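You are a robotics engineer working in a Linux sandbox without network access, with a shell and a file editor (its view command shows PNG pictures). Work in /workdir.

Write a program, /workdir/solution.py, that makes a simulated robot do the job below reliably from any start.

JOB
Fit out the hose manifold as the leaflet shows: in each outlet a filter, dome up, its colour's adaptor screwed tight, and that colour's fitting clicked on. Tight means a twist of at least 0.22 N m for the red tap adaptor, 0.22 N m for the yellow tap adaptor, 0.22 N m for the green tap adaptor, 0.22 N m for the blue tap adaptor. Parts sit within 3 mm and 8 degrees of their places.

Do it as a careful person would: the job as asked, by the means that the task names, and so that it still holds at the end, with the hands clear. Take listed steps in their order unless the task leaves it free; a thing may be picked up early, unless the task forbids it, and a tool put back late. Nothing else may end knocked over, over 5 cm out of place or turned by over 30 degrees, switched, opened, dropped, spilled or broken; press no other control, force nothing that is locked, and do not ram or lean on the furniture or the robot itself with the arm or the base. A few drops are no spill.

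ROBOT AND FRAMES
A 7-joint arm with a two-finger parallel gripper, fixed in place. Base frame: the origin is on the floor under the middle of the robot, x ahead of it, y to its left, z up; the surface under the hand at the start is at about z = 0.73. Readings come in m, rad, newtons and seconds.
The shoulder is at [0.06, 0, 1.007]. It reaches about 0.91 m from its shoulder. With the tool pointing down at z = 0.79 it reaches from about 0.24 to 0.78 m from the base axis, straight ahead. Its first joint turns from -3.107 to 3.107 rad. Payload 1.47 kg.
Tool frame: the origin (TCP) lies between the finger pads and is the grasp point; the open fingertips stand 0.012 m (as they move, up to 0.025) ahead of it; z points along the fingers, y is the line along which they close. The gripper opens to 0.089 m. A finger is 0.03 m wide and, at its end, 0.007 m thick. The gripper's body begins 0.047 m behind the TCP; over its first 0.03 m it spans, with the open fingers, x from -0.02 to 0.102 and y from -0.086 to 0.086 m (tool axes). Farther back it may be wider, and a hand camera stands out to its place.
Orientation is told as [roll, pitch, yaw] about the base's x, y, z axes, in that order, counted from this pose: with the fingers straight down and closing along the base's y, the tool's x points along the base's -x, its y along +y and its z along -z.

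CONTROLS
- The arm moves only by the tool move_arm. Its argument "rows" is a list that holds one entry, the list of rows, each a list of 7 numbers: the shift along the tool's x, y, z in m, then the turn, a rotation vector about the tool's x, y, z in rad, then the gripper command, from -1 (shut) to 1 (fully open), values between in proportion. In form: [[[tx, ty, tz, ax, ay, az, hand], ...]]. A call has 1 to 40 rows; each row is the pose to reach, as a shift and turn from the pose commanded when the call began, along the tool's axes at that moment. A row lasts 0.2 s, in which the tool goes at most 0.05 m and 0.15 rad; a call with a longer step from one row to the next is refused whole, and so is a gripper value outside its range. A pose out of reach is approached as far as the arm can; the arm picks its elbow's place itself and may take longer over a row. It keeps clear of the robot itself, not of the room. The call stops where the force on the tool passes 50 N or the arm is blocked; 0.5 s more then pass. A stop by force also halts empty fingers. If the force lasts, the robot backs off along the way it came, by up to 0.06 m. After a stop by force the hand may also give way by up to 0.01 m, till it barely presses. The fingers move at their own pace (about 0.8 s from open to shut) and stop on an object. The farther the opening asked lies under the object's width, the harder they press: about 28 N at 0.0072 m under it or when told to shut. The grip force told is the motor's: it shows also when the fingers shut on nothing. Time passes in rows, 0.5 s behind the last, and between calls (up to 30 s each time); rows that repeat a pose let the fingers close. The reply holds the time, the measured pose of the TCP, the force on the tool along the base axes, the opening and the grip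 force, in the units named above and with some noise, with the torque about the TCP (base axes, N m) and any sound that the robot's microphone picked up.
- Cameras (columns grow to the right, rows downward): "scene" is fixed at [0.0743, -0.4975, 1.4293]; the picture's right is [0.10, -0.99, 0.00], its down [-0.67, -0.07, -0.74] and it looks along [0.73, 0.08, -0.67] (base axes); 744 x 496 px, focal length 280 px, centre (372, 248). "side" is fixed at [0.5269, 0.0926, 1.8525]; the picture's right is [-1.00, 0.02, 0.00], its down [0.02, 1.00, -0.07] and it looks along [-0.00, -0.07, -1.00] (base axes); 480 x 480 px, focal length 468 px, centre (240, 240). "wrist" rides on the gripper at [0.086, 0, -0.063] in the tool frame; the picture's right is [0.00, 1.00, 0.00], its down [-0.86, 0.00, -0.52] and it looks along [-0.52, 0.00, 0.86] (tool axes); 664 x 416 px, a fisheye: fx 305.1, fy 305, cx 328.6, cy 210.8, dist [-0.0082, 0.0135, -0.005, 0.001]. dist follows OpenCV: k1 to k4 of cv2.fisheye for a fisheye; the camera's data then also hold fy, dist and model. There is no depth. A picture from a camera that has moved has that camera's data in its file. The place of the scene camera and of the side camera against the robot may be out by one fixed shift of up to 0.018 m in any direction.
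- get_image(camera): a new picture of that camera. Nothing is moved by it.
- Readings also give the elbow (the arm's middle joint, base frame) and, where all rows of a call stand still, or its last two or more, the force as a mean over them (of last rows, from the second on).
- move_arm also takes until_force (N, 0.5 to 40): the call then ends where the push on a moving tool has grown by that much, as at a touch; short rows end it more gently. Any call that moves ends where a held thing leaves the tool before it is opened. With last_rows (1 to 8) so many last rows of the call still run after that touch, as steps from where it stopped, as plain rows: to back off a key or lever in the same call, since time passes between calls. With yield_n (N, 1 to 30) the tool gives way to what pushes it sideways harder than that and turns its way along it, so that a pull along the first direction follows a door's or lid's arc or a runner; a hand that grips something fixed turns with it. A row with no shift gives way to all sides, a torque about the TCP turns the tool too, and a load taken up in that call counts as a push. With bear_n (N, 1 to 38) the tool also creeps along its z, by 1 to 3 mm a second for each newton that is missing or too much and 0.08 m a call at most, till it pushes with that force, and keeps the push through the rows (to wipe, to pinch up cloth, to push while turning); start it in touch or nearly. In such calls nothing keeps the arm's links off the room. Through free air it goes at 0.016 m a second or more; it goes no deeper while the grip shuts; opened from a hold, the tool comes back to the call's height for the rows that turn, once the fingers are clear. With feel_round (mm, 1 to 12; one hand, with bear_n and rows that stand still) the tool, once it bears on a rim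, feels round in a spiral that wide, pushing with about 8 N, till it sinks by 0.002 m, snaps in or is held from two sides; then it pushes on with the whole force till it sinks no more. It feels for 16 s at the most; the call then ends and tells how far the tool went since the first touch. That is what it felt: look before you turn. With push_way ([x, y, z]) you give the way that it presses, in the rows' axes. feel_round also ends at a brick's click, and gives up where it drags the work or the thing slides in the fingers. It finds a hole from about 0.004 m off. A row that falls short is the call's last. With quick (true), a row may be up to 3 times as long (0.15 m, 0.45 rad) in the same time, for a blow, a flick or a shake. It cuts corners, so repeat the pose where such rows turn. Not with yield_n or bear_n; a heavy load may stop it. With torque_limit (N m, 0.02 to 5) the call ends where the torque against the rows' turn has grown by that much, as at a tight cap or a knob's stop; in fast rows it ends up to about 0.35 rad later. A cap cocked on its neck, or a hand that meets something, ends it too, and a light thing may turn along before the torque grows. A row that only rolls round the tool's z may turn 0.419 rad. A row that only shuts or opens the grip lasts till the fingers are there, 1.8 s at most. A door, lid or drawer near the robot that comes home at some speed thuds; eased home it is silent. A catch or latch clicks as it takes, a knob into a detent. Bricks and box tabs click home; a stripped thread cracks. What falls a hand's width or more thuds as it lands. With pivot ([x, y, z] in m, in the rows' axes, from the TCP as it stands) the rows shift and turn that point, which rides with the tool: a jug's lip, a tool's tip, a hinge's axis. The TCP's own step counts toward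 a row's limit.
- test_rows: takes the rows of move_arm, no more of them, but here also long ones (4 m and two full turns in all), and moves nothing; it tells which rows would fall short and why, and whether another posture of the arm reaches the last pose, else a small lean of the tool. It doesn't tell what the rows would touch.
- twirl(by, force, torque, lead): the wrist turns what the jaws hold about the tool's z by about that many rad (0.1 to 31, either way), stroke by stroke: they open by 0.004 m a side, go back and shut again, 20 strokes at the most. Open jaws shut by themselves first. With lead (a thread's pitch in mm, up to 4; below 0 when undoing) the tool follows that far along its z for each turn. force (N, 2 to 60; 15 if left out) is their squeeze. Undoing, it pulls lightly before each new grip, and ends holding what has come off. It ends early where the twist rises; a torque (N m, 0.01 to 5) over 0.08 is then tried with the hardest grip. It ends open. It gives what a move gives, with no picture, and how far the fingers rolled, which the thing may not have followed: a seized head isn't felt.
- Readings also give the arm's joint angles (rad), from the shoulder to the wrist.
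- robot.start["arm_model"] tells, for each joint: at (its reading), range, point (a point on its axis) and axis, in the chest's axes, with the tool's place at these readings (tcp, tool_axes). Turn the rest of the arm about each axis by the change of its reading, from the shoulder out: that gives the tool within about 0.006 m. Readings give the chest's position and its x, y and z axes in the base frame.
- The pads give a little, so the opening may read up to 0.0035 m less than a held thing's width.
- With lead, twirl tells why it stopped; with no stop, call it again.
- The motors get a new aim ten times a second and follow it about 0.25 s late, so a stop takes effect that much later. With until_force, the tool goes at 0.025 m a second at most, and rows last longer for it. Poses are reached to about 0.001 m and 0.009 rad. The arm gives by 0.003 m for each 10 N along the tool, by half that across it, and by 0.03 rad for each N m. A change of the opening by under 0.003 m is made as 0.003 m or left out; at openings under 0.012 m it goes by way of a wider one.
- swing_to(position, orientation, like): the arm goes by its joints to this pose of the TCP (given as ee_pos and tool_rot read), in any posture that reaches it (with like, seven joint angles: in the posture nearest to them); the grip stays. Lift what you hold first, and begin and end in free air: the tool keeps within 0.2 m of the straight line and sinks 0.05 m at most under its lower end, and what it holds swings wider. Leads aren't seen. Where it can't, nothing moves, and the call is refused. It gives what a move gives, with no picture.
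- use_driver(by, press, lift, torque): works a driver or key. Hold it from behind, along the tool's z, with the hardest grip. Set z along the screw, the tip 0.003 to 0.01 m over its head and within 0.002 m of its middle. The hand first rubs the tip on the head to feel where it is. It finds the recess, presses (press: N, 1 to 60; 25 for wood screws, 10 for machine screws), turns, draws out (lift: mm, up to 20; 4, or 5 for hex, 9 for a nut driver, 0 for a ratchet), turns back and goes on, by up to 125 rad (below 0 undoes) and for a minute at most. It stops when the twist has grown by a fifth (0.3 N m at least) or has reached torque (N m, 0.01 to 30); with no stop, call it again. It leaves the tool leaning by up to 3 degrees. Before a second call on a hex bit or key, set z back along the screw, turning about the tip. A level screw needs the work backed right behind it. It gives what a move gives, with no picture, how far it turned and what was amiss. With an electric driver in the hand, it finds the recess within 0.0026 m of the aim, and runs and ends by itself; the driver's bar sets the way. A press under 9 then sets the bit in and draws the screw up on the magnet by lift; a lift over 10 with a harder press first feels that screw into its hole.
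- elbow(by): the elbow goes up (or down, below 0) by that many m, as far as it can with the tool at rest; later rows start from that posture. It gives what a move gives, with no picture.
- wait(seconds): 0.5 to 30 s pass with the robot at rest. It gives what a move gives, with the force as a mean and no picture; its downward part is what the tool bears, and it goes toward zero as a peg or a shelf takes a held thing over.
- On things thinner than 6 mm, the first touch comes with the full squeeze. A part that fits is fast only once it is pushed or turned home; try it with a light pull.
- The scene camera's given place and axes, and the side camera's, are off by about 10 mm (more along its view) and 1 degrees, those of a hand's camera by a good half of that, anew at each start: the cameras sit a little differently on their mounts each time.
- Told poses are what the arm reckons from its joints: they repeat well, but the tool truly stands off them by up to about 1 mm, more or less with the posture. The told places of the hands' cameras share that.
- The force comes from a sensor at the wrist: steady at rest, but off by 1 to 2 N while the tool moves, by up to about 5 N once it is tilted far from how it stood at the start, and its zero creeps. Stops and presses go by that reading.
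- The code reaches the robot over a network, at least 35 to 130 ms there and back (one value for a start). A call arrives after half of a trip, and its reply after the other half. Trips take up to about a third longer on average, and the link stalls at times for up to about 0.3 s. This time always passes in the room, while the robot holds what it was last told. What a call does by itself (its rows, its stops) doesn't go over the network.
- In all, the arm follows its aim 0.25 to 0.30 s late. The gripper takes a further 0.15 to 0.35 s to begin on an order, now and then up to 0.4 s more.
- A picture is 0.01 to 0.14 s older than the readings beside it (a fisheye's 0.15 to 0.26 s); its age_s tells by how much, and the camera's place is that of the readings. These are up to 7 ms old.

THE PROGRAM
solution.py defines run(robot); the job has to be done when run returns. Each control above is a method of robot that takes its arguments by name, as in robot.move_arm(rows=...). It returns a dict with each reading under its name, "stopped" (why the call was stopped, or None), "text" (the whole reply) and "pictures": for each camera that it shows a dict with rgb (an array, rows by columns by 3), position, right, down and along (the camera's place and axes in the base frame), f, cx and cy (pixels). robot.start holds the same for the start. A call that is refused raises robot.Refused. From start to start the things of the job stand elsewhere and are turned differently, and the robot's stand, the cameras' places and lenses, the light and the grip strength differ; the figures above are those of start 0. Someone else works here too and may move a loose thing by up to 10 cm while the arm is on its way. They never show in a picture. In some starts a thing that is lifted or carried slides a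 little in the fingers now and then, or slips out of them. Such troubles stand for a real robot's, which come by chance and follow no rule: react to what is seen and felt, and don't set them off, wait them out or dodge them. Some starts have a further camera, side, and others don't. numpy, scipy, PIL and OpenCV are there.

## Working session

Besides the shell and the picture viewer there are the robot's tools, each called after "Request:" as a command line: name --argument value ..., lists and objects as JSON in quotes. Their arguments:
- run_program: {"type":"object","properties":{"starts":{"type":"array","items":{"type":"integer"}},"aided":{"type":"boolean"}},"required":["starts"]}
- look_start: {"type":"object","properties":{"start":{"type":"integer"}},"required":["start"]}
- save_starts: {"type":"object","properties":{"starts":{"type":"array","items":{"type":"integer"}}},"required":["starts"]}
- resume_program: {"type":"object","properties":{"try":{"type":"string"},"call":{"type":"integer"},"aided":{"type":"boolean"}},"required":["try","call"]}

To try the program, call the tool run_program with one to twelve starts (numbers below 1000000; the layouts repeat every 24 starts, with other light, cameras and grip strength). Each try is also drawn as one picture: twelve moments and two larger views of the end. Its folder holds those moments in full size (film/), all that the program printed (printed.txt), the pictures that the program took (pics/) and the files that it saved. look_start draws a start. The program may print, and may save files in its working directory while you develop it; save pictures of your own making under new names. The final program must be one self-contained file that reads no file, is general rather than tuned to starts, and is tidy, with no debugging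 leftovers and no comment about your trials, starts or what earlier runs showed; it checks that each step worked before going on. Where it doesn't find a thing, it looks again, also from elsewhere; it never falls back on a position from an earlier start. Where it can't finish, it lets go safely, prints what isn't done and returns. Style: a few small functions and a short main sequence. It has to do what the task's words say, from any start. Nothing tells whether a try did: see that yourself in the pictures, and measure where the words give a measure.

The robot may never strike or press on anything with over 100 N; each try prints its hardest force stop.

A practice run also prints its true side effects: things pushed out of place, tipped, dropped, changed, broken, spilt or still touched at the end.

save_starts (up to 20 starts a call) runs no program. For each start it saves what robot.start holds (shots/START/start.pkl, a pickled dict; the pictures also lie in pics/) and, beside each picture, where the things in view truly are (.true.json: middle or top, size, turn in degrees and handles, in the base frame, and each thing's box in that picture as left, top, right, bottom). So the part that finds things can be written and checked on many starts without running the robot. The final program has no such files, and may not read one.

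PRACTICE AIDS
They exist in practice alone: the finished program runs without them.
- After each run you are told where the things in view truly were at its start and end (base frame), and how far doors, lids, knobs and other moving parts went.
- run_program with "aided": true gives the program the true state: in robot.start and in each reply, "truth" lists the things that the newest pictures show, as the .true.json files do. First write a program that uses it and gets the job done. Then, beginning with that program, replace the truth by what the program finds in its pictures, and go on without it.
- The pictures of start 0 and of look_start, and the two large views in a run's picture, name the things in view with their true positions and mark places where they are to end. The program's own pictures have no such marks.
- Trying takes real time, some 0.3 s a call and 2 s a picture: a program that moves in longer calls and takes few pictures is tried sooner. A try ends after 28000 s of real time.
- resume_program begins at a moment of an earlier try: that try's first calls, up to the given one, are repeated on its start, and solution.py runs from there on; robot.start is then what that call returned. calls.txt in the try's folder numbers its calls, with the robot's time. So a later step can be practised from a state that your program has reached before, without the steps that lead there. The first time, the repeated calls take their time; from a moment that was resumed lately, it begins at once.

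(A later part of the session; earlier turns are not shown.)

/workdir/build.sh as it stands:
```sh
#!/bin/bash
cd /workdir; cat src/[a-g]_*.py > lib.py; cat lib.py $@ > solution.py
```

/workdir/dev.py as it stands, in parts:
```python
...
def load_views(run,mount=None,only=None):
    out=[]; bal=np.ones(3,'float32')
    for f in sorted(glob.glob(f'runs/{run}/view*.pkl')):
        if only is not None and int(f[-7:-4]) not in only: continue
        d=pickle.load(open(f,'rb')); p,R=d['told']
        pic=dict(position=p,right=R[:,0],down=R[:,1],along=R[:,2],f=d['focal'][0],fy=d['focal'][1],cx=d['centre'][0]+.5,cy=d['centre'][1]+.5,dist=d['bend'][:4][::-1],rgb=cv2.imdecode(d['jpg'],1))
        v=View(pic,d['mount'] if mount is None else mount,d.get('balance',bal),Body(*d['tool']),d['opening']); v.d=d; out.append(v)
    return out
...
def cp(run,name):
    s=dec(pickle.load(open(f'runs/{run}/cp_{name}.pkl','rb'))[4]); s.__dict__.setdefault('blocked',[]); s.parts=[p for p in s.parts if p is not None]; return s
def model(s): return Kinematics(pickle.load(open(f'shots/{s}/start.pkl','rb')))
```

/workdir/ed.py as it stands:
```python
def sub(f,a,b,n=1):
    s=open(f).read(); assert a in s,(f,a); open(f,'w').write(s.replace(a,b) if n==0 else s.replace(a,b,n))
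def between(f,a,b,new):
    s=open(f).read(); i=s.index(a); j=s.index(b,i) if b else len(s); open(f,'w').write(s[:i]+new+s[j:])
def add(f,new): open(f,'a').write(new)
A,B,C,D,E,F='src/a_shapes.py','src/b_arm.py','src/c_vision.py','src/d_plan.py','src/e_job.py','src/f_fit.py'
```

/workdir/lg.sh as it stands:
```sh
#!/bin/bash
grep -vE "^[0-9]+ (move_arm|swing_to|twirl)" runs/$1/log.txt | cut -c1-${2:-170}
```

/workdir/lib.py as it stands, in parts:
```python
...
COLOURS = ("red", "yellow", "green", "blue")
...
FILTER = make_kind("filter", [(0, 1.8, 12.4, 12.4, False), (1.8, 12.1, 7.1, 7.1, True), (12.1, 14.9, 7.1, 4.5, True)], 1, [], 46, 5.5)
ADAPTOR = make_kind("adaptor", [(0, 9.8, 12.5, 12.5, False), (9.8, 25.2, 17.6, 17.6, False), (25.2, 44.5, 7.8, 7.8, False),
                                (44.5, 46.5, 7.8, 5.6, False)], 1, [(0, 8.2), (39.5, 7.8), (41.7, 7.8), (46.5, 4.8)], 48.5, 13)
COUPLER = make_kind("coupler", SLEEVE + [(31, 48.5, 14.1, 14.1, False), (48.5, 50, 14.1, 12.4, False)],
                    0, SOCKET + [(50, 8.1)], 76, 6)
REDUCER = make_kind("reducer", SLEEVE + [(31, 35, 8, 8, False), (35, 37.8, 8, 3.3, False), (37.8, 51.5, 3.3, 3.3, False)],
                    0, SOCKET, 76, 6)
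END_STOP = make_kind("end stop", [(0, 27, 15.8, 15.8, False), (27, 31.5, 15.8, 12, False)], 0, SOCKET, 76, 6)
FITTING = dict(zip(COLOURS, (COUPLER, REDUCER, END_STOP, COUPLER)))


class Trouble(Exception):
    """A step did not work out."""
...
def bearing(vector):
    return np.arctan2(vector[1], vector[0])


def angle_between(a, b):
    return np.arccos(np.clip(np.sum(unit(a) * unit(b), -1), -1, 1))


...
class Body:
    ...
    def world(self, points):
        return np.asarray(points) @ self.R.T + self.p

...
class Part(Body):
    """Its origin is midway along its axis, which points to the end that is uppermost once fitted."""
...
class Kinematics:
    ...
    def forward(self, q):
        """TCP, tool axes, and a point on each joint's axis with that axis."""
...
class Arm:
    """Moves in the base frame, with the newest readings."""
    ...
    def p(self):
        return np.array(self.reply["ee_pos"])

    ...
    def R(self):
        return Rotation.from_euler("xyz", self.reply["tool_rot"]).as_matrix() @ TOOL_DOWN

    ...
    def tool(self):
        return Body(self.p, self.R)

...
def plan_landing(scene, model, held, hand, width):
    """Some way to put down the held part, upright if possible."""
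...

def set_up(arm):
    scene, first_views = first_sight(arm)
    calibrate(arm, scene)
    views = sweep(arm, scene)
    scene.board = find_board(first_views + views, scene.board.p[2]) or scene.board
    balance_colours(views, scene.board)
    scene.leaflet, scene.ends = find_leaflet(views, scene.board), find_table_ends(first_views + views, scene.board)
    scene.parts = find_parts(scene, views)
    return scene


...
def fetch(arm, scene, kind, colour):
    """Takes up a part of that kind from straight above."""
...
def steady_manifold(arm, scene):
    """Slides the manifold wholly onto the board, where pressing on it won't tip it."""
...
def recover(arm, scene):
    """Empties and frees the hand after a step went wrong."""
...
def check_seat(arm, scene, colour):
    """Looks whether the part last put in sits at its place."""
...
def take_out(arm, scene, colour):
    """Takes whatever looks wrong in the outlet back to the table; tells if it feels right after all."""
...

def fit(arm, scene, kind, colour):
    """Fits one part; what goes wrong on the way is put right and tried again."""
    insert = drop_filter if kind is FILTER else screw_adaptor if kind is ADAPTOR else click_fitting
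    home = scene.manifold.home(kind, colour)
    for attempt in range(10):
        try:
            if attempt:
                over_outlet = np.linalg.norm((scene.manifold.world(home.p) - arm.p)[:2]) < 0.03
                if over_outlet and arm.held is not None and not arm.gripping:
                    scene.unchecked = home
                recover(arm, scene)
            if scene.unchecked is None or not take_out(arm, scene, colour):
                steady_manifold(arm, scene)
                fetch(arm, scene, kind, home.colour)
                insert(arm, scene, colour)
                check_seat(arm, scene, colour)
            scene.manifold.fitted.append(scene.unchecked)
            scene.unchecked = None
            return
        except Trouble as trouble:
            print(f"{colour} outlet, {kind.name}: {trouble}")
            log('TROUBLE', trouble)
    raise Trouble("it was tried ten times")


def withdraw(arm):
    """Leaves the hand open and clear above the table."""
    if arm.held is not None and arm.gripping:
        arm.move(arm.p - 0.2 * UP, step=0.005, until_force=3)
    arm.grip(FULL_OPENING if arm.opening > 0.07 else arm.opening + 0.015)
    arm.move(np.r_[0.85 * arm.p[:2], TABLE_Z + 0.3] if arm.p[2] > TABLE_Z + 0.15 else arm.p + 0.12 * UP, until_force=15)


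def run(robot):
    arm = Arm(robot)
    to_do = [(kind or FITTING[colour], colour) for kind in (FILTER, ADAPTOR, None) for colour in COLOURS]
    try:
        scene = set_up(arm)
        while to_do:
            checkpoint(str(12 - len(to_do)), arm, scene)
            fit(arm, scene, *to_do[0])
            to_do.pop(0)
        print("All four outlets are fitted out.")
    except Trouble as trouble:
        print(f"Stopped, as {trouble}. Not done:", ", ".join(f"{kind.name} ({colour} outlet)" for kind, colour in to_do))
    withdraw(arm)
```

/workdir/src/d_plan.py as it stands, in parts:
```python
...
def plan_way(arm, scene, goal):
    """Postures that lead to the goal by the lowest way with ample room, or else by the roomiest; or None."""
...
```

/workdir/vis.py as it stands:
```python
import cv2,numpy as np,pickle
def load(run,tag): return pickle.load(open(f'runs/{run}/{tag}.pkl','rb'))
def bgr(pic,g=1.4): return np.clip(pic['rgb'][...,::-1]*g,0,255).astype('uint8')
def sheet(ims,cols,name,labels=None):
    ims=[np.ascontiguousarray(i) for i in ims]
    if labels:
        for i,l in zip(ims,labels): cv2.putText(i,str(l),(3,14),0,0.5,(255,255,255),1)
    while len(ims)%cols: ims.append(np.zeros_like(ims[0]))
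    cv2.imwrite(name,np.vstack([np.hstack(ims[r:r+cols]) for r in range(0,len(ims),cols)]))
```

```bash
cd /workdir; cat > e.py <<'EOF'
from ed import *
between(F,"def fit(","def withdraw",'''def fit(arm, scene, kind, colour):
    """Fits one part, unless an earlier attempt turns out to have done so."""
    if scene.unchecked is None or not take_out(arm, scene, colour):
        steady_manifold(arm, scene)
        fetch(arm, scene, kind, scene.manifold.home(kind, colour).colour)
        insert = drop_filter if kind is FILTER else screw_adaptor if kind is ADAPTOR else click_fitting
        insert(arm, scene, colour)
        check_seat(arm, scene, colour)
    scene.manifold.fitted.append(scene.unchecked)
    scene.unchecked = None


def put_right(arm, scene, kind, colour):
    """Gets ready for a new attempt; a part that was lost over its outlet may have fallen in."""
    home = scene.manifold.home(kind, colour)
    over_outlet = np.linalg.norm((scene.manifold.world(home.p) - arm.p)[:2]) < 0.03
    if over_outlet and arm.held is not None and not arm.gripping:
        scene.unchecked = home
    recover(arm, scene)


# ---------------------------------------------------------------- the job

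def persist(task, tries, step, repair, *arguments):
    """Tries the step till it goes through, with the repair after each failure."""
    for attempt in range(tries):
        try:
            if attempt:
                repair(*arguments)
            return step(*arguments)
        except (Trouble, ValueError) as trouble:
            print(f"{task}: {trouble}")
    raise Trouble(f"{tries} attempts at the {task} failed")


''')
between(F,"def run(",None,'''def run(robot):
    arm = Arm(robot)
    to_do = {f"{kind.name} of the {colour} outlet": (kind, colour) for kind, colour in STEPS}
    try:
        scene = persist("survey", 3, survey, withdraw, arm)
        for task, step in list(to_do.items()):
            persist(task, 10, fit, put_right, arm, scene, *step)
            del to_do[task]
        print("All four outlets are fitted out.")
    except Trouble as trouble:
        print(f"Stopped, as {trouble}. Not done: {', '.join(to_do)}.")
    finally:
        withdraw(arm)
''')
sub(A,"FITTING = dict(zip(COLOURS, (COUPLER, REDUCER, END_STOP, COUPLER)))\n","""FITTING = dict(zip(COLOURS, (COUPLER, REDUCER, END_STOP, COUPLER)))
STEPS = [*product((FILTER, ADAPTOR), COLOURS), *((FITTING[colour], colour) for colour in COLOURS)]
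""")
sub(E,'''def set_up(arm):
    scene, first_views''','''def survey(arm):
    """Calibrates the hand camera and finds everything on the table."""
    arm.mount[:], arm.balance[:] = 0, 1
    scene, first_views''')
EOF
python e.py
cat > dev_hook.py <<'EOF'


# ---- dev only
import pickle as _pk, time as _time, sys as _sys
np.set_printoptions(precision=4, suppress=True, linewidth=160)
_look = Arm.look
_count = [0]
def _logged_look(self):
    v = _look(self)
    _pk.dump(dict(told=(v.told.p, v.told.R), tool=(v.tool.p, v.tool.R), opening=v.opening, mount=v.mount.copy(), balance=v.balance.copy(), q=self.q,
                  jpg=cv2.imencode('.png', v.rgb)[1], focal=v.focal, centre=v.centre, bend=v.bend, t=self.reply['t'], truth=self.reply.get('truth')), open(f'view{_count[0]:03d}.pkl', 'wb'))
    v.index = _count[0]
    _count[0] += 1
    return v
Arm.look = _logged_look

_KINDS = {k.name: k for k in (FILTER, ADAPTOR, COUPLER, REDUCER, END_STOP)}
def _enc(o):
    if isinstance(o, Kind): return ('kind', o.name)
    if isinstance(o, (Body, Scene)): return ('obj', type(o).__name__, {k: _enc(v) for k, v in o.__dict__.items()})
    if isinstance(o, list): return ('list', [_enc(x) for x in o])
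    return ('raw', o)
def _dec(e):
    if e[0] == 'kind': return _KINDS[e[1]]
    if e[0] == 'list': return [_dec(x) for x in e[1]]
    if e[0] == 'raw': return e[1]
    o = object.__new__(globals()[e[1]]); o.__dict__.update({k: _dec(v) for k, v in e[2].items()}); return o
_calls = [0]
_call = Arm.call
_log = open('log.txt', 'w')
def log(*a): print(*a, file=_log, flush=True)
def _logged_call(self, control, aim=None, **a):
    try: r = _call(self, control, aim, **a)
    except Trouble as t:
        log('REFUSED', control, str(t)[:100]); raise
    _calls[0] += 1
    if control != 'wait':
        extra = {k: v for k, v in a.items() if k not in ('rows', 'position', 'orientation', 'like')}
        log(_calls[0] + _count[0], control, len(a['rows'][0]) if 'rows' in a else '', extra or '', 't', r['t'], np.array(r['ee_pos']), 'w', r['gripper_width'], 'F', np.array(r['ft_force']).round(1), 'g', r['finger_force'], (r['stopped'] or '')[:60], r.get('heard', ''))
    return r
Arm.call = _logged_call
def checkpoint(name, arm, scene):
    _pk.dump((arm.mount, arm.balance, arm.asked, _enc(arm.held), _enc(scene)), open(f'cp_{name}.pkl', 'wb'))
    log('CHECKPOINT', name, 'call', _calls[0] + _count[0])
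def restore(arm, path):
    m, b, arm.asked, h, s = _pk.load(open(path, 'rb')); arm.mount[:] = m; arm.balance[:] = b; arm.held = _dec(h)
    s = _dec(s); s.__dict__.setdefault('unchecked', None); s.blocked = [b for b in s.__dict__.get('blocked', []) if isinstance(b, Body)]; return s

def _wrap(name, after=None, before=None):
    f = globals()[name]
    def g(*a, **k):
        caller = _sys._getframe(1).f_code.co_name
        pre = before(*a) if before else None
        r = f(*a, **k)
        if after: after(r, a, caller, pre)
        return r
    globals()[name] = g
_print = print
def print(*a, **k):
    if 'file' not in k: _print('TROUBLE', *a, file=_log, flush=True)
    _print(*a, **k)
_wrap('persist', before=lambda task, tries, step, repair, *a: checkpoint(len(a[1].manifold.fitted), a[0], a[1]) if len(a) > 1 else None)
_wrap('recognise', lambda r, a, c, _: c == 'inspect' and log('inspect' if r[0] >= 0.5 else 'nothing', r[1], round(r[0], 2), r[1].p, r[1].axis, a[1][0].index))
_wrap('refine', lambda r, a, c, p: c in ('pick', 'check_seat') and log('pick' if c == 'pick' else 'seat', a[0], (a[0].p - p) * 1000, a[0].axis, round(r, 2), a[1][0].index if a[1] else None), lambda b, *a: b.p.copy())
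_wrap('sight_held', lambda r, a, c, h: a[0].held.kind is not FILTER and log('held', h, h.p, h.axis, (a[0].held.p - h.p) * 1000, round(angle_between(a[0].held.axis, h.axis), 2), a[1].index), lambda arm, v: arm.held)
_wrap('lower', lambda r, a, c, _: log({'put_down': 'put', 'place_in_outlet': 'short', 'click_fitting': 'top'}.get(c, 'lower ' + c), a[0].held.kind.name if a[0].held else '', round(r * 1000, 1)))
_wrap('holds_fast', lambda r, a, c, _: log('pull', r))
_wrap('twirl', lambda r, a, c, _: log('twirl', a[1:], r))
_wrap('plan_move', lambda r, a, c, _: log('relay', a[2], a[2].p, a[2].axis, *(('w', round(r[0].width, 3), 'tool z', r[0].R[:, 2], '->', r[1].part.p, r[1].part.axis, r[1].R[:, 2]) if r else ('NONE',))))
_wrap('plan_slide', lambda r, a, c, _: r[0] is not None and log('slide', a[0].manifold.p, round(bearing(a[0].manifold.R[:, 0]), 2), r[0].p, round(bearing(r[0].R[:, 0]), 2), [str(p) for p in r[1]]))
_wrap('find_parts', lambda r, a, c, _: log('parts', [f'{p} {p.p[0]:.2f} {p.p[1]:.2f}' for p in r]))
EOF
cat > exp13.py <<'EOF'

def run(robot):
    arm = Arm(robot)
    scene = restore(arm, '/workdir/runs/022_start12/cp_4.pkl')
    for step in [(ADAPTOR, 'red'), (COUPLER, 'red')]:
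        persist('x', 3, fit, put_right, arm, scene, *step)
    withdraw(arm)
EOF
./build.sh dev_hook.py exp13.py; python -c "import solution"; rm -f log.txt
cat > t18.py <<'EOF'
from dev import *
run='028_start34'
sc=cp(run,'11'); M=model(10)
v=load_views(run,only=[191])[0]; q0=v.d['q']; sc.parts=[]
held=Part(COUPLER,'blue',[0.0037,0,0.0179],[0.9051,0,-0.4253])
L=plan_landing(sc,M,held,v.tool,0.032)
class A: pass
a=A(); a.q=q0; a.model=M; a.opening=.032; a.held=held
t=time.time(); w=plan_way(a,sc,L.q); print(time.time()-t, M.forward(np.array(w))[0])
EOF
python t18.py
```

```text
0.1595308780670166 [[ 0.6591 -0.105   0.9521]
 [ 0.6686  0.0049  0.8913]
 [ 0.6686  0.0049  0.8313]]
```

Request:
resume_program --try "022_start12" --call 205

```text
start 12: the program ran to its end; ended at 709 s after 162 calls; force stops 0; side effects: none; picture: runs/029_start12/film.png
truly, at the start (base frame, m): hose manifold middle [0.503, -0.009, 0.771], turned 105.0 degrees; filter washer middle [0.663, 0.229, 0.749], turned 136.0 degrees; filter washer middle [0.743, -0.11, 0.749], turned -79.0 degrees; filter washer middle [0.787, -0.349, 0.744], turned -126.0 degrees; filter washer middle [0.582, -0.294, 0.749], turned -91.0 degrees; red tap adaptor middle [0.727, -0.209, 0.76], turned 146.0 degrees; red hose coupler middle [0.662, 0.056, 0.758], turned 81.0 degrees; yellow tap adaptor middle [0.763, 0.155, 0.76], turned 57.0 degrees; yellow drip reducer middle [0.526, -0.282, 0.758], turned -140.0 degrees; green tap adaptor middle [0.739, 0.019, 0.76], turned 154.0 degrees; green end stop middle [0.662, 0.306, 0.758], turned 42.0 degrees; blue tap adaptor middle [0.653, -0.11, 0.76], turned 109.0 degrees; blue hose coupler middle [0.629, -0.31, 0.758], turned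 100.0 degrees; hose manifold board middle [0.625, -0.067, 0.736], turned -91.0 degrees
truly, at the end (base frame, m): hose manifold middle [0.521, -0.009, 0.771], turned 99.0 degrees; filter washer middle [0.526, -0.042, 0.795], turned 126.0 degrees; filter washer middle [0.516, 0.027, 0.795], turned -27.0 degrees; filter washer middle [0.505, 0.097, 0.795], turned -48.0 degrees; filter washer middle [0.536, -0.11, 0.795], turned -54.0 degrees; red tap adaptor middle [0.536, -0.11, 0.814], turned 77.0 degrees; red hose coupler middle [0.536, -0.11, 0.842], turned -98.0 degrees; yellow tap adaptor middle [0.763, 0.155, 0.76], turned 57.0 degrees; yellow drip reducer middle [0.526, -0.282, 0.758], turned -140.0 degrees; green tap adaptor middle [0.739, 0.019, 0.76], turned 154.0 degrees; green end stop middle [0.662, 0.306, 0.758], turned 42.0 degrees; blue tap adaptor middle [0.653, -0.11, 0.76], turned 109.0 degrees; blue hose coupler middle [0.629, -0.31, 0.758], turned 100.0 degrees; hose manifold board middle [0.625, -0.067, 0.736], turned -91.0 degrees
```

```bash
cd /workdir; ./lg.sh 029_start12 | head -40; ./build.sh dev_hook.py
```

```text
CHECKPOINT 4 call 0
inspect red adaptor 0.88 [ 0.7274 -0.2096  0.7596] [-0.5706 -0.8212 -0.0095] 0
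relay red adaptor [ 0.7274 -0.2096  0.7596] [-0.5706 -0.8212 -0.0095] w 0.035 tool z [ 0.2461  0.3541 -0.9022] -> [0.6247 0.1332 0.7652] [ 0. -0.  1.] [-0.     -0.9063 -0
pick red adaptor [0.3774 1.154  0.    ] [-0.5677 -0.8232 -0.0095] 0.73 2
held red adaptor [0.0009 0.     0.0156] [ 0.9058 -0.     -0.4237] [ 0.5197  0.7176 -0.2406] 0.0 3
put adaptor 0.6
REFUSED swing_to swing_to was refused: it found no way there; nothing moved
inspect red adaptor 0.89 [0.6253 0.133  0.7652] [ 0. -0.  1.] 4
pick red adaptor [-0.0708  0.0154  0.    ] [-0. -0.  1.] 0.71 6
held red adaptor [ 0.0002 -0.      0.0141] [-0.002 -0.    -1.   ] [ 0.0008  0.3973 -0.5371] 0.0 7
short adaptor 6.0
twirl (36.0, 0.3) (True, 18.692)
twirl (0.4, 0.45) (True, 0.192)
seat red adaptor [-0.3464  0.0156 -0.1719] [-0.0066 -0.0081  0.9999] 0.68 8
CHECKPOINT 5 call 60
inspect red coupler 0.89 [0.6619 0.0559 0.7572] [ 0.9649  0.255  -0.0625] 10
relay red coupler [0.6619 0.0559 0.7572] [ 0.9649  0.255  -0.0625] w 0.031 tool z [-0.0604 -0.016  -0.998 ] -> [0.6247 0.0532 0.7577] [0. 1. 0.] [ 0.  0. -1.]
pick red coupler [-0.141  -0.0775  0.    ] [ 0.9673  0.2459 -0.0624] 0.81 12
held red coupler [0.013  0.     0.0128] [ 1.     -0.     -0.0015] [-0.0005  0.1684 -0.1467] 0.0 13
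put coupler -0.0
inspect red coupler 0.84 [0.6247 0.0541 0.7575] [-0.0012  0.9978 -0.0659] 14
relay red coupler [0.6247 0.0541 0.7575] [-0.0012  0.9978 -0.0659] w 0.031 tool z [ 0.0006 -0.4814 -0.8765] -> [0.6247 0.0932 0.767 ] [0. 0. 1.] [ 0.      0.9063 -0.4226]
pick red coupler [-0.0603 -0.3895 -0.    ] [ 0.006   0.9978 -0.0659] 0.75 16
held red coupler [ 0.0042 -0.      0.0167] [ 0.9047 -0.     -0.426 ] [-0.3813  0.2068  0.1755] 0.0 17
put coupler -1.2
inspect red coupler 0.83 [0.6249 0.0927 0.767 ] [ 0. -0.  1.] 18
pick red coupler [-0.2453 -0.2586 -0.    ] [0. 0. 1.] 0.79 20
held red coupler [-0.0002 -0.      0.0059] [-0.003 -0.    -1.   ] [-0.0013  0.4228 -0.3676] 0.0 21
short coupler 0.5
top  0.1
pull True
seat red coupler [ 0.2408 -0.0671 -0.4161] [ 0.0023 -0.0018  1.    ] 0.69 22
```

Request:
run_program --starts '[45,46,58,24,27,28,30,32,35,36,37,38]'

```text
start 45: the program ran to its end; ended at 1766 s after 815 calls; force stops 0; side effects: none; picture: runs/030_start45/film.png
truly, at the start (base frame, m): hose manifold middle [0.488, 0.131, 0.771], turned 79.0 degrees; filter washer middle [0.658, 0.451, 0.749], turned 16.0 degrees; filter washer middle [0.729, 0.196, 0.749], turned -168.0 degrees; filter washer middle [0.673, 0.123, 0.749], turned -70.0 degrees; filter washer middle [0.63, 0.105, 0.749], turned 164.0 degrees; red tap adaptor middle [0.639, -0.166, 0.76], turned -117.0 degrees; red hose coupler middle [0.533, 0.5, 0.758], turned -179.0 degrees; yellow tap adaptor middle [0.606, 0.227, 0.76], turned -138.0 degrees; yellow drip reducer middle [0.733, 0.104, 0.758], turned 84.0 degrees; green tap adaptor middle [0.706, -0.057, 0.76], turned -107.0 degrees; green end stop middle [0.481, 0.404, 0.758], turned -15.0 degrees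; blue tap adaptor middle [0.689, 0.367, 0.76], turned 98.0 degrees; blue hose coupler middle [0.759, -0.172, 0.758], turned -69.0 degrees; hose manifold board middle [0.59, 0.181, 0.736], turned -86.0 degrees
truly, at the end (base frame, m): hose manifold middle [0.486, 0.131, 0.771], turned 79.0 degrees; filter washer middle [0.506, 0.237, 0.795], turned -37.0 degrees; filter washer middle [0.493, 0.168, 0.795], turned 165.0 degrees; filter washer middle [0.48, 0.1, 0.795], turned -90.0 degrees; filter washer middle [0.467, 0.031, 0.795], turned 141.0 degrees; red tap adaptor middle [0.467, 0.03, 0.814], turned 36.0 degrees; red hose coupler middle [0.467, 0.03, 0.842], turned -26.0 degrees; yellow tap adaptor middle [0.48, 0.099, 0.814], turned 77.0 degrees; yellow drip reducer middle [0.48, 0.099, 0.843], turned -108.0 degrees; green tap adaptor middle [0.493, 0.168, 0.814], turned -130.0 degrees; green end stop middle [0.493, 0.168, 0.833], turned -66.0 degrees; blue tap adaptor middle [0.506, 0.237, 0.814], turned 51.0 degrees; blue hose coupler middle [0.506, 0.237, 0.842], turned 84.0 degrees; hose manifold board middle [0.59, 0.181, 0.736], turned -86.0 degrees
coupler of the red outlet: a move was stopped: the held thing left the tool; the commanded pose is now the measured one
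All four outlets are fitted out.

start 46: the program ran to its end; ended at 1891 s after 831 calls; force stops 0; side effects: none; picture: runs/030_start46/film.png
truly, at the start (base frame, m): hose manifold middle [0.502, 0.122, 0.771], turned -92.0 degrees; filter washer middle [0.571, -0.092, 0.749], turned -4.0 degrees; filter washer middle [0.563, 0.357, 0.749], turned 116.0 degrees; filter washer middle [0.496, -0.15, 0.749], turned 27.0 degrees; filter washer middle [0.583, 0.212, 0.749], turned 140.0 degrees; red tap adaptor middle [0.697, -0.013, 0.76], turned -125.0 degrees; red hose coupler middle [0.675, 0.28, 0.758], turned -103.0 degrees; yellow tap adaptor middle [0.677, 0.15, 0.76], turned -100.0 degrees; yellow drip reducer middle [0.624, -0.252, 0.758], turned -101.0 degrees; green tap adaptor middle [0.684, -0.266, 0.76], turned 146.0 degrees; green end stop middle [0.548, 0.412, 0.758], turned -25.0 degrees; blue tap adaptor middle [0.717, 0.472, 0.76], turned -108.0 degrees; blue hose coupler middle [0.516, -0.098, 0.758], turned -45.0 degrees; hose manifold board middle [0.572, 0.117, 0.736], turned -92.0 degrees
truly, at the end (base frame, m): hose manifold middle [0.501, 0.122, 0.771], turned -92.0 degrees; filter washer middle [0.505, 0.225, 0.795], turned -173.0 degrees; filter washer middle [0.497, 0.015, 0.795], turned 31.0 degrees; filter washer middle [0.502, 0.155, 0.795], turned -60.0 degrees; red tap adaptor middle [0.504, 0.225, 0.814], turned 102.0 degrees; red hose coupler middle [0.504, 0.225, 0.842], turned -76.0 degrees; yellow tap adaptor middle [0.502, 0.155, 0.814], turned 74.0 degrees; yellow drip reducer middle [0.502, 0.155, 0.843], turned -132.0 degrees; green tap adaptor middle [0.499, 0.085, 0.814], turned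 70.0 degrees; green end stop middle [0.499, 0.085, 0.833], turned 115.0 degrees; blue tap adaptor middle [0.497, 0.015, 0.814], turned 63.0 degrees; blue hose coupler middle [0.497, 0.015, 0.842], turned 75.0 degrees; hose manifold board middle [0.572, 0.117, 0.736], turned -92.0 degrees
filter of the red outlet: the fingers stopped at 0.0081 instead of 0.0142
filter of the yellow outlet: the filter is not at its place
All four outlets are fitted out.

start 58: the program ran to its end; ended at 1824 s after 827 calls; force stops 0; side effects: none; picture: runs/030_start58/film.png
truly, at the start (base frame, m): hose manifold middle [0.558, 0.032, 0.771], turned -92.0 degrees; filter washer middle [0.642, 0.38, 0.749], turned 157.0 degrees; filter washer middle [0.477, 0.117, 0.749], turned -106.0 degrees; filter washer middle [0.559, 0.236, 0.749], turned 65.0 degrees; filter washer middle [0.603, -0.287, 0.749], turned 124.0 degrees; red tap adaptor middle [0.654, -0.036, 0.76], turned -108.0 degrees; red hose coupler middle [0.714, 0.319, 0.758], turned 148.0 degrees; yellow tap adaptor middle [0.645, 0.287, 0.76], turned 113.0 degrees; yellow drip reducer middle [0.778, -0.342, 0.758], turned 147.0 degrees; green tap adaptor middle [0.767, 0.146, 0.76], turned 132.0 degrees; green end stop middle [0.665, 0.151, 0.758], turned 108.0 degrees; blue tap adaptor middle [0.655, 0.024, 0.76], turned -130.0 degrees; blue hose coupler middle [0.645, -0.12, 0.758], turned -68.0 degrees
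truly, at the end (base frame, m): hose manifold middle [0.557, 0.032, 0.771], turned -91.0 degrees; filter washer middle [0.555, -0.075, 0.795], turned 122.0 degrees; filter washer middle [0.559, 0.135, 0.795], turned 55.0 degrees; filter washer middle [0.558, 0.065, 0.795], turned 10.0 degrees; filter washer middle [0.555, -0.005, 0.795], turned 146.0 degrees; red tap adaptor middle [0.559, 0.135, 0.814], turned -148.0 degrees; red hose coupler middle [0.559, 0.135, 0.842], turned -77.0 degrees; yellow tap adaptor middle [0.558, 0.065, 0.814], turned 58.0 degrees; yellow drip reducer middle [0.558, 0.065, 0.843], turned -95.0 degrees; green tap adaptor middle [0.556, -0.005, 0.814], turned -118.0 degrees; green end stop middle [0.556, -0.005, 0.833], turned 94.0 degrees; blue tap adaptor middle [0.554, -0.075, 0.814], turned -108.0 degrees; blue hose coupler middle [0.554, -0.075, 0.842], turned 86.0 degrees; hose manifold board middle [0.628, 0.027, 0.736], turned -92.0 degrees
adaptor of the red outlet: the red adaptor has shifted in the fingers
All four outlets are fitted out.

start 24: the program ran to its end; ended at 1689 s after 782 calls; force stops 0; side effects: none; picture: runs/030_start24/film.png
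truly, at the start (base frame, m): hose manifold middle [0.583, 0.274, 0.771], turned 96.0 degrees; filter washer middle [0.748, 0.1, 0.749], turned 78.0 degrees; filter washer middle [0.714, -0.26, 0.749], turned 167.0 degrees; filter washer middle [0.472, 0.029, 0.749], turned -48.0 degrees; filter washer middle [0.475, -0.149, 0.749], turned -144.0 degrees; red tap adaptor middle [0.536, -0.259, 0.76], turned -165.0 degrees; red hose coupler middle [0.713, -0.051, 0.758], turned -164.0 degrees; yellow tap adaptor middle [0.639, -0.008, 0.76], turned 117.0 degrees; yellow drip reducer middle [0.683, -0.421, 0.758], turned -157.0 degrees; green tap adaptor middle [0.707, -0.211, 0.76], turned 174.0 degrees; green end stop middle [0.682, 0.351, 0.758], turned 119.0 degrees; blue tap adaptor middle [0.748, -0.106, 0.76], turned 119.0 degrees; blue hose coupler middle [0.743, -0.371, 0.758], turned -144.0 degrees; hose manifold board middle [0.619, -0.034, 0.736], turned -89.0 degrees
truly, at the end (base frame, m): hose manifold middle [0.58, 0.222, 0.771], turned 97.0 degrees; filter washer middle [0.576, 0.259, 0.795], turned 34.0 degrees; filter washer middle [0.566, 0.328, 0.795], turned -162.0 degrees; filter washer middle [0.594, 0.12, 0.795], turned -47.0 degrees; filter washer middle [0.585, 0.19, 0.795], turned -117.0 degrees; red tap adaptor middle [0.594, 0.12, 0.814], turned -102.0 degrees; red hose coupler middle [0.594, 0.12, 0.842], turned 105.0 degrees; yellow tap adaptor middle [0.585, 0.189, 0.814], turned -92.0 degrees; yellow drip reducer middle [0.585, 0.189, 0.843], turned -153.0 degrees; green tap adaptor middle [0.576, 0.259, 0.814], turned 104.0 degrees; green end stop middle [0.576, 0.259, 0.833], turned 101.0 degrees; blue tap adaptor middle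 [0.567, 0.328, 0.814], turned -92.0 degrees; blue hose coupler middle [0.567, 0.328, 0.842], turned -159.0 degrees; hose manifold board middle [0.619, -0.034, 0.736], turned -89.0 degrees
All four outlets are fitted out.

start 27: the program ran to its end; ended at 1649 s after 765 calls; force stops 0; side effects: none; picture: runs/030_start27/film.png
truly, at the start (base frame, m): hose manifold middle [0.466, 0.047, 0.771], turned 94.0 degrees; filter washer middle [0.717, 0.145, 0.749], turned 121.0 degrees; filter washer middle [0.63, 0.03, 0.749], turned 120.0 degrees; filter washer middle [0.579, -0.334, 0.749], turned 150.0 degrees; filter washer middle [0.621, -0.074, 0.749], turned -93.0 degrees; red tap adaptor middle [0.733, -0.058, 0.76], turned -160.0 degrees; red hose coupler middle [0.611, 0.32, 0.758], turned 83.0 degrees; yellow tap adaptor middle [0.58, 0.261, 0.76], turned 129.0 degrees; yellow drip reducer middle [0.498, -0.189, 0.758], turned -151.0 degrees; green tap adaptor middle [0.762, -0.361, 0.76], turned -139.0 degrees; green end stop middle [0.767, 0.018, 0.758], turned 149.0 degrees; blue tap adaptor middle [0.718, 0.086, 0.76], turned -153.0 degrees; blue hose coupler middle [0.676, 0.015, 0.758], turned -178.0 degrees; hose manifold board middle [0.622, 0.001, 0.736], turned -92.0 degrees
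truly, at the end (base frame, m): hose manifold middle [0.502, 0.048, 0.771], turned 87.0 degrees; filter washer middle [0.509, 0.155, 0.795], turned 104.0 degrees; filter washer middle [0.501, 0.015, 0.795], turned 118.0 degrees; filter washer middle [0.505, 0.085, 0.795], turned 177.0 degrees; filter washer middle [0.496, -0.055, 0.795], turned -87.0 degrees; red tap adaptor middle [0.496, -0.055, 0.814], turned -136.0 degrees; red hose coupler middle [0.496, -0.055, 0.842], turned 85.0 degrees; yellow tap adaptor middle [0.5, 0.015, 0.814], turned -140.0 degrees; yellow drip reducer middle [0.5, 0.015, 0.843], turned -89.0 degrees; green tap adaptor middle [0.504, 0.085, 0.814], turned 91.0 degrees; green end stop middle [0.504, 0.085, 0.833], turned 115.0 degrees; blue tap adaptor middle [0.509, 0.155, 0.814], turned -137.0 degrees; blue hose coupler middle [0.509, 0.155, 0.842], turned -106.0 degrees; hose manifold board middle [0.622, 0.001, 0.736], turned -92.0 degrees
All four outlets are fitted out.

start 28: the program ran to its end; ended at 2176 s after 1045 calls; force stops 0; side effects: none; picture: runs/030_start28/film.png
truly, at the start (base frame, m): hose manifold middle [0.486, 0.046, 0.771], turned 128.0 degrees; filter washer middle [0.662, 0.195, 0.749], turned -85.0 degrees; filter washer middle [0.542, -0.18, 0.749], turned 107.0 degrees; filter washer middle [0.602, -0.16, 0.749], turned 109.0 degrees; filter washer middle [0.688, -0.297, 0.749], turned -152.0 degrees; red tap adaptor middle [0.767, -0.092, 0.76], turned -132.0 degrees; red hose coupler middle [0.755, 0.3, 0.758], turned 152.0 degrees; yellow tap adaptor middle [0.733, 0.025, 0.76], turned -119.0 degrees; yellow drip reducer middle [0.628, -0.31, 0.758], turned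 -168.0 degrees; green tap adaptor middle [0.635, -0.229, 0.76], turned -138.0 degrees; green end stop middle [0.752, 0.193, 0.758], turned -48.0 degrees; blue tap adaptor middle [0.56, 0.28, 0.76], turned -152.0 degrees; blue hose coupler middle [0.661, -0.047, 0.758], turned 57.0 degrees; hose manifold board middle [0.635, 0.056, 0.736], turned -91.0 degrees
truly, at the end (base frame, m): hose manifold middle [0.534, 0.047, 0.771], turned 101.0 degrees; filter washer middle [0.527, 0.083, 0.795], turned -89.0 degrees; filter washer middle [0.554, -0.054, 0.795], turned 136.0 degrees; filter washer middle [0.541, 0.015, 0.795], turned 136.0 degrees; filter washer middle [0.513, 0.152, 0.795], turned -114.0 degrees; red tap adaptor middle [0.555, -0.054, 0.814], turned 74.0 degrees; red hose coupler middle [0.555, -0.054, 0.842], turned 66.0 degrees; yellow tap adaptor middle [0.541, 0.015, 0.814], turned 83.0 degrees; yellow drip reducer middle [0.541, 0.015, 0.843], turned -97.0 degrees; green tap adaptor middle [0.527, 0.083, 0.814], turned 94.0 degrees; green end stop middle [0.527, 0.083, 0.833], turned -58.0 degrees; blue tap adaptor middle [0.513, 0.152, 0.814], turned 51.0 degrees; blue hose coupler middle [0.513, 0.152, 0.842], turned 97.0 degrees; hose manifold board middle [0.635, 0.056, 0.736], turned -91.0 degrees
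adaptor of the red outlet: the red adaptor has moved
adaptor of the yellow outlet: a move was stopped: the held thing left the tool; the commanded pose is now the measured one
adaptor of the green outlet: a move was stopped: the held thing left the tool; the commanded pose is now the measured one
adaptor of the blue outlet: a move was stopped: stopped in row 4: the held thing left the tool; the commanded pose is now the measured one
coupler of the red outlet: a move was stopped: stopped in row 4: the held thing left the tool; the commanded pose is now the measured one
All four outlets are fitted out.

start 30: the program ran to its end; ended at 2072 s after 945 calls; force stops 0; side effects: none; picture: runs/030_start30/film.png
truly, at the start (base frame, m): hose manifold middle [0.482, 0.198, 0.771], turned -124.0 degrees; filter washer middle [0.714, 0.258, 0.749], turned -146.0 degrees; filter washer middle [0.565, 0.513, 0.749], turned 6.0 degrees; filter washer middle [0.642, -0.121, 0.749], turned -122.0 degrees; filter washer middle [0.709, -0.089, 0.749], turned -113.0 degrees; red tap adaptor middle [0.808, -0.199, 0.748], turned 148.0 degrees; red hose coupler middle [0.557, 0.444, 0.758], turned 156.0 degrees; yellow tap adaptor middle [0.702, 0.319, 0.76], turned -152.0 degrees; yellow drip reducer middle [0.679, 0.047, 0.758], turned 173.0 degrees; green tap adaptor middle [0.727, -0.027, 0.76], turned -159.0 degrees; green end stop middle [0.723, 0.549, 0.758], turned -30.0 degrees; blue tap adaptor middle [0.685, 0.167, 0.76], turned 169.0 degrees; blue hose coupler middle [0.538, -0.028, 0.758], turned 40.0 degrees; hose manifold board middle [0.592, 0.2, 0.736], turned -90.0 degrees
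truly, at the end (base frame, m): hose manifold middle [0.52, 0.195, 0.771], turned -117.0 degrees; filter washer middle [0.472, 0.1, 0.795], turned -5.0 degrees; filter washer middle [0.503, 0.163, 0.795], turned 116.0 degrees; filter washer middle [0.567, 0.288, 0.795], turned 51.0 degrees; filter washer middle [0.536, 0.225, 0.795], turned 50.0 degrees; red tap adaptor middle [0.567, 0.287, 0.814], turned 180.0 degrees; red hose coupler middle [0.567, 0.287, 0.842], turned -17.0 degrees; yellow tap adaptor middle [0.535, 0.225, 0.814], turned 24.0 degrees; yellow drip reducer middle [0.535, 0.225, 0.843], turned 49.0 degrees; green tap adaptor middle [0.503, 0.162, 0.814], turned 29.0 degrees; green end stop middle [0.503, 0.162, 0.833], turned 81.0 degrees; blue tap adaptor middle [0.471, 0.1, 0.814], turned 34.0 degrees; blue hose coupler middle [0.471, 0.1, 0.842], turned 97.0 degrees; hose manifold board middle [0.592, 0.2, 0.736], turned -90.0 degrees
filter of the green outlet: the fingers stopped at 0.0083 instead of 0.0142
All four outlets are fitted out.

start 32: the program ran to its end; ended at 1708 s after 740 calls; force stops 0; side effects: none; picture: runs/030_start32/film.png
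truly, at the start (base frame, m): hose manifold middle [0.502, 0.198, 0.771], turned -92.0 degrees; filter washer middle [0.516, 0.482, 0.749], turned 18.0 degrees; filter washer middle [0.571, 0.105, 0.749], turned 77.0 degrees; filter washer middle [0.497, 0.395, 0.749], turned -8.0 degrees; filter washer middle [0.687, 0.053, 0.749], turned 26.0 degrees; red tap adaptor middle [0.521, -0.026, 0.76], turned -143.0 degrees; red hose coupler middle [0.645, 0.241, 0.758], turned 162.0 degrees; yellow tap adaptor middle [0.701, 0.209, 0.76], turned -158.0 degrees; yellow drip reducer middle [0.698, -0.15, 0.758], turned 141.0 degrees; green tap adaptor middle [0.491, -0.089, 0.76], turned -109.0 degrees; green end stop middle [0.644, 0.446, 0.758], turned 14.0 degrees; blue tap adaptor middle [0.729, 0.446, 0.76], turned 129.0 degrees; blue hose coupler middle [0.696, 0.127, 0.758], turned 41.0 degrees
truly, at the end (base frame, m): hose manifold middle [0.5, 0.198, 0.771], turned -92.0 degrees; filter washer middle [0.495, 0.091, 0.795], turned 151.0 degrees; filter washer middle [0.504, 0.301, 0.795], turned -116.0 degrees; filter washer middle [0.501, 0.231, 0.795], turned 99.0 degrees; filter washer middle [0.498, 0.161, 0.795], turned -162.0 degrees; red tap adaptor middle [0.504, 0.301, 0.814], turned -118.0 degrees; red hose coupler middle [0.504, 0.301, 0.842], turned -74.0 degrees; yellow tap adaptor middle [0.502, 0.231, 0.814], turned 44.0 degrees; yellow drip reducer middle [0.502, 0.231, 0.843], turned 89.0 degrees; green tap adaptor middle [0.499, 0.161, 0.814], turned 120.0 degrees; green end stop middle [0.499, 0.161, 0.833], turned 155.0 degrees; blue tap adaptor middle [0.496, 0.091, 0.814], turned -69.0 degrees; blue hose coupler middle [0.496, 0.091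, 0.842], turned 94.0 degrees; hose manifold board middle [0.572, 0.193, 0.736], turned -92.0 degrees
All four outlets are fitted out.

start 35: the program ran to its end; ended at 1782 s after 792 calls; force stops 0; side effects: none; picture: runs/030_start35/film.png
truly, at the start (base frame, m): hose manifold middle [0.473, -0.102, 0.771], turned -26.0 degrees; filter washer middle [0.715, 0.062, 0.749], turned -113.0 degrees; filter washer middle [0.686, 0.258, 0.749], turned -149.0 degrees; filter washer middle [0.646, -0.417, 0.749], turned 52.0 degrees; filter washer middle [0.809, -0.32, 0.737], turned 56.0 degrees; red tap adaptor middle [0.676, -0.155, 0.76], turned 116.0 degrees; red hose coupler middle [0.716, 0.2, 0.758], turned 83.0 degrees; yellow tap adaptor middle [0.568, 0.161, 0.76], turned 95.0 degrees; yellow drip reducer middle [0.756, -0.122, 0.758], turned -177.0 degrees; green tap adaptor middle [0.581, -0.371, 0.76], turned 140.0 degrees; green end stop middle [0.618, 0.266, 0.758], turned -145.0 degrees; blue tap adaptor middle [0.746, -0.022, 0.76], turned 104.0 degrees; blue hose coupler middle [0.554, -0.286, 0.758], turned 96.0 degrees
truly, at the end (base frame, m): hose manifold middle [0.503, -0.042, 0.771], turned -81.0 degrees; filter washer middle [0.487, 0.059, 0.795], turned -112.0 degrees; filter washer middle [0.497, -0.01, 0.795], turned -160.0 degrees; filter washer middle [0.508, -0.079, 0.795], turned -91.0 degrees; filter washer middle [0.518, -0.148, 0.795], turned -113.0 degrees; red tap adaptor middle [0.486, 0.059, 0.814], turned 64.0 degrees; red hose coupler middle [0.486, 0.059, 0.842], turned -96.0 degrees; yellow tap adaptor middle [0.497, -0.01, 0.814], turned -66.0 degrees; yellow drip reducer middle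 [0.497, -0.01, 0.843], turned 131.0 degrees; green tap adaptor middle [0.508, -0.079, 0.814], turned -99.0 degrees; green end stop middle [0.508, -0.079, 0.833], turned 20.0 degrees; blue tap adaptor middle [0.519, -0.148, 0.814], turned -97.0 degrees; blue hose coupler middle [0.519, -0.148, 0.842], turned 76.0 degrees; hose manifold board middle [0.631, -0.069, 0.736], turned -89.0 degrees
All four outlets are fitted out.

start 36: the program ran to its end; ended at 1859 s after 855 calls; force stops 0; side effects: none; picture: runs/030_start36/film.png
truly, at the start (base frame, m): hose manifold middle [0.503, -0.009, 0.771], turned 105.0 degrees; filter washer middle [0.663, 0.229, 0.749], turned 136.0 degrees; filter washer middle [0.743, -0.11, 0.749], turned -79.0 degrees; filter washer middle [0.787, -0.349, 0.744], turned -126.0 degrees; filter washer middle [0.582, -0.294, 0.749], turned -91.0 degrees; red tap adaptor middle [0.727, -0.209, 0.76], turned 146.0 degrees; red hose coupler middle [0.662, 0.056, 0.758], turned 81.0 degrees; yellow tap adaptor middle [0.763, 0.155, 0.76], turned 57.0 degrees; yellow drip reducer middle [0.526, -0.282, 0.758], turned -140.0 degrees; green tap adaptor middle [0.739, 0.019, 0.76], turned 154.0 degrees; green end stop middle [0.662, 0.306, 0.758], turned 42.0 degrees; blue tap adaptor middle [0.653, -0.11, 0.76], turned 109.0 degrees; blue hose coupler middle [0.629, -0.31, 0.758], turned 100.0 degrees; hose manifold board middle [0.625, -0.067, 0.736], turned -91.0 degrees
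truly, at the end (base frame, m): hose manifold middle [0.523, -0.007, 0.771], turned 98.0 degrees; filter washer middle [0.528, -0.041, 0.795], turned 127.0 degrees; filter washer middle [0.518, 0.029, 0.795], turned -27.0 degrees; filter washer middle [0.508, 0.098, 0.795], turned -49.0 degrees; filter washer middle [0.538, -0.11, 0.795], turned -54.0 degrees; red tap adaptor middle [0.538, -0.109, 0.814], turned 79.0 degrees; red hose coupler middle [0.538, -0.109, 0.842], turned -94.0 degrees; yellow tap adaptor middle [0.527, -0.04, 0.814], turned 53.0 degrees; yellow drip reducer middle [0.527, -0.04, 0.843], turned -81.0 degrees; green tap adaptor middle [0.517, 0.029, 0.814], turned 79.0 degrees; green end stop middle [0.517, 0.029, 0.833], turned 25.0 degrees; blue tap adaptor middle [0.507, 0.099, 0.814], turned -121.0 degrees; blue hose coupler middle [0.507, 0.099, 0.842], turned 115.0 degrees; hose manifold board middle [0.625, -0.067, 0.736], turned -91.0 degrees
All four outlets are fitted out.

start 37: the program ran to its end; ended at 1717 s after 751 calls; force stops 0; side effects: none; picture: runs/030_start37/film.png
truly, at the start (base frame, m): hose manifold middle [0.491, -0.162, 0.771], turned -96.0 degrees; filter washer middle [0.624, 0.248, 0.749], turned 82.0 degrees; filter washer middle [0.65, 0.009, 0.749], turned -127.0 degrees; filter washer middle [0.654, 0.058, 0.749], turned -114.0 degrees; filter washer middle [0.725, 0.05, 0.749], turned -97.0 degrees; red tap adaptor middle [0.658, -0.137, 0.76], turned 128.0 degrees; red hose coupler middle [0.667, 0.343, 0.758], turned -111.0 degrees; yellow tap adaptor middle [0.489, 0.047, 0.76], turned -60.0 degrees; yellow drip reducer middle [0.639, -0.305, 0.758], turned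 137.0 degrees; green tap adaptor middle [0.705, -0.248, 0.76], turned -104.0 degrees; green end stop middle [0.569, 0.091, 0.758], turned -43.0 degrees; blue tap adaptor middle [0.515, 0.203, 0.76], turned 125.0 degrees; blue hose coupler middle [0.76, -0.338, 0.752], turned 53.0 degrees
truly, at the end (base frame, m): hose manifold middle [0.491, -0.162, 0.771], turned -96.0 degrees; filter washer middle [0.486, -0.199, 0.795], turned -129.0 degrees; filter washer middle [0.502, -0.06, 0.795], turned -131.0 degrees; filter washer middle [0.494, -0.13, 0.795], turned -129.0 degrees; filter washer middle [0.48, -0.269, 0.795], turned 72.0 degrees; red tap adaptor middle [0.501, -0.059, 0.814], turned 61.0 degrees; red hose coupler middle [0.501, -0.059, 0.842], turned 104.0 degrees; yellow tap adaptor middle [0.494, -0.129, 0.814], turned 67.0 degrees; yellow drip reducer middle [0.494, -0.129, 0.843], turned 95.0 degrees; green tap adaptor middle [0.487, -0.199, 0.814], turned -111.0 degrees; green end stop middle [0.487, -0.199, 0.833], turned 122.0 degrees; blue tap adaptor middle [0.479, -0.268, 0.814], turned 179.0 degrees; blue hose coupler middle [0.479, -0.268, 0.842], turned -81.0 degrees; hose manifold board middle [0.575, -0.005, 0.736], turned -89.0 degrees
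All four outlets are fitted out.

start 38: the program ran to its end; ended at 2190 s after 1033 calls; force stops 0; side effects: none; picture: runs/030_start38/film.png
truly, at the start (base frame, m): hose manifold middle [0.465, -0.065, 0.771], turned -159.0 degrees; filter washer middle [0.471, 0.091, 0.749], turned -130.0 degrees; filter washer middle [0.66, 0.347, 0.749], turned -50.0 degrees; filter washer middle [0.693, -0.165, 0.749], turned 114.0 degrees; filter washer middle [0.743, -0.044, 0.749], turned 93.0 degrees; red tap adaptor middle [0.837, -0.256, 0.747], turned -22.0 degrees; red hose coupler middle [0.692, 0.079, 0.758], turned 121.0 degrees; yellow tap adaptor middle [0.724, 0.274, 0.76], turned 106.0 degrees; yellow drip reducer middle [0.575, -0.344, 0.758], turned -130.0 degrees; green tap adaptor middle [0.76, -0.201, 0.76], turned -119.0 degrees; green end stop middle [0.58, 0.098, 0.758], turned -46.0 degrees; blue tap adaptor middle [0.535, 0.215, 0.76], turned 154.0 degrees; blue hose coupler middle [0.573, -0.263, 0.758], turned -141.0 degrees; hose manifold board middle [0.619, -0.018, 0.736], turned -88.0 degrees
truly, at the end (base frame, m): hose manifold middle [0.571, -0.104, 0.771], turned -130.0 degrees; filter washer middle [0.637, -0.024, 0.795], turned -5.0 degrees; filter washer middle [0.502, -0.186, 0.795], turned 61.0 degrees; filter washer middle [0.592, -0.078, 0.795], turned -95.0 degrees; filter washer middle [0.547, -0.132, 0.795], turned -120.0 degrees; red tap adaptor middle [0.637, -0.024, 0.814], turned 178.0 degrees; red hose coupler middle [0.637, -0.024, 0.842], turned -151.0 degrees; yellow tap adaptor middle [0.592, -0.078, 0.814], turned -25.0 degrees; yellow drip reducer middle [0.592, -0.078,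 0.843], turned 14.0 degrees; green tap adaptor middle [0.548, -0.132, 0.814], turned -141.0 degrees; green end stop middle [0.548, -0.132, 0.833], turned 84.0 degrees; blue tap adaptor middle [0.503, -0.186, 0.814], turned 33.0 degrees; blue hose coupler middle [0.503, -0.186, 0.842], turned -124.0 degrees; hose manifold board middle [0.619, -0.018, 0.736], turned -88.0 degrees
coupler of the red outlet: the red coupler would not stand up
All four outlets are fitted out.
```

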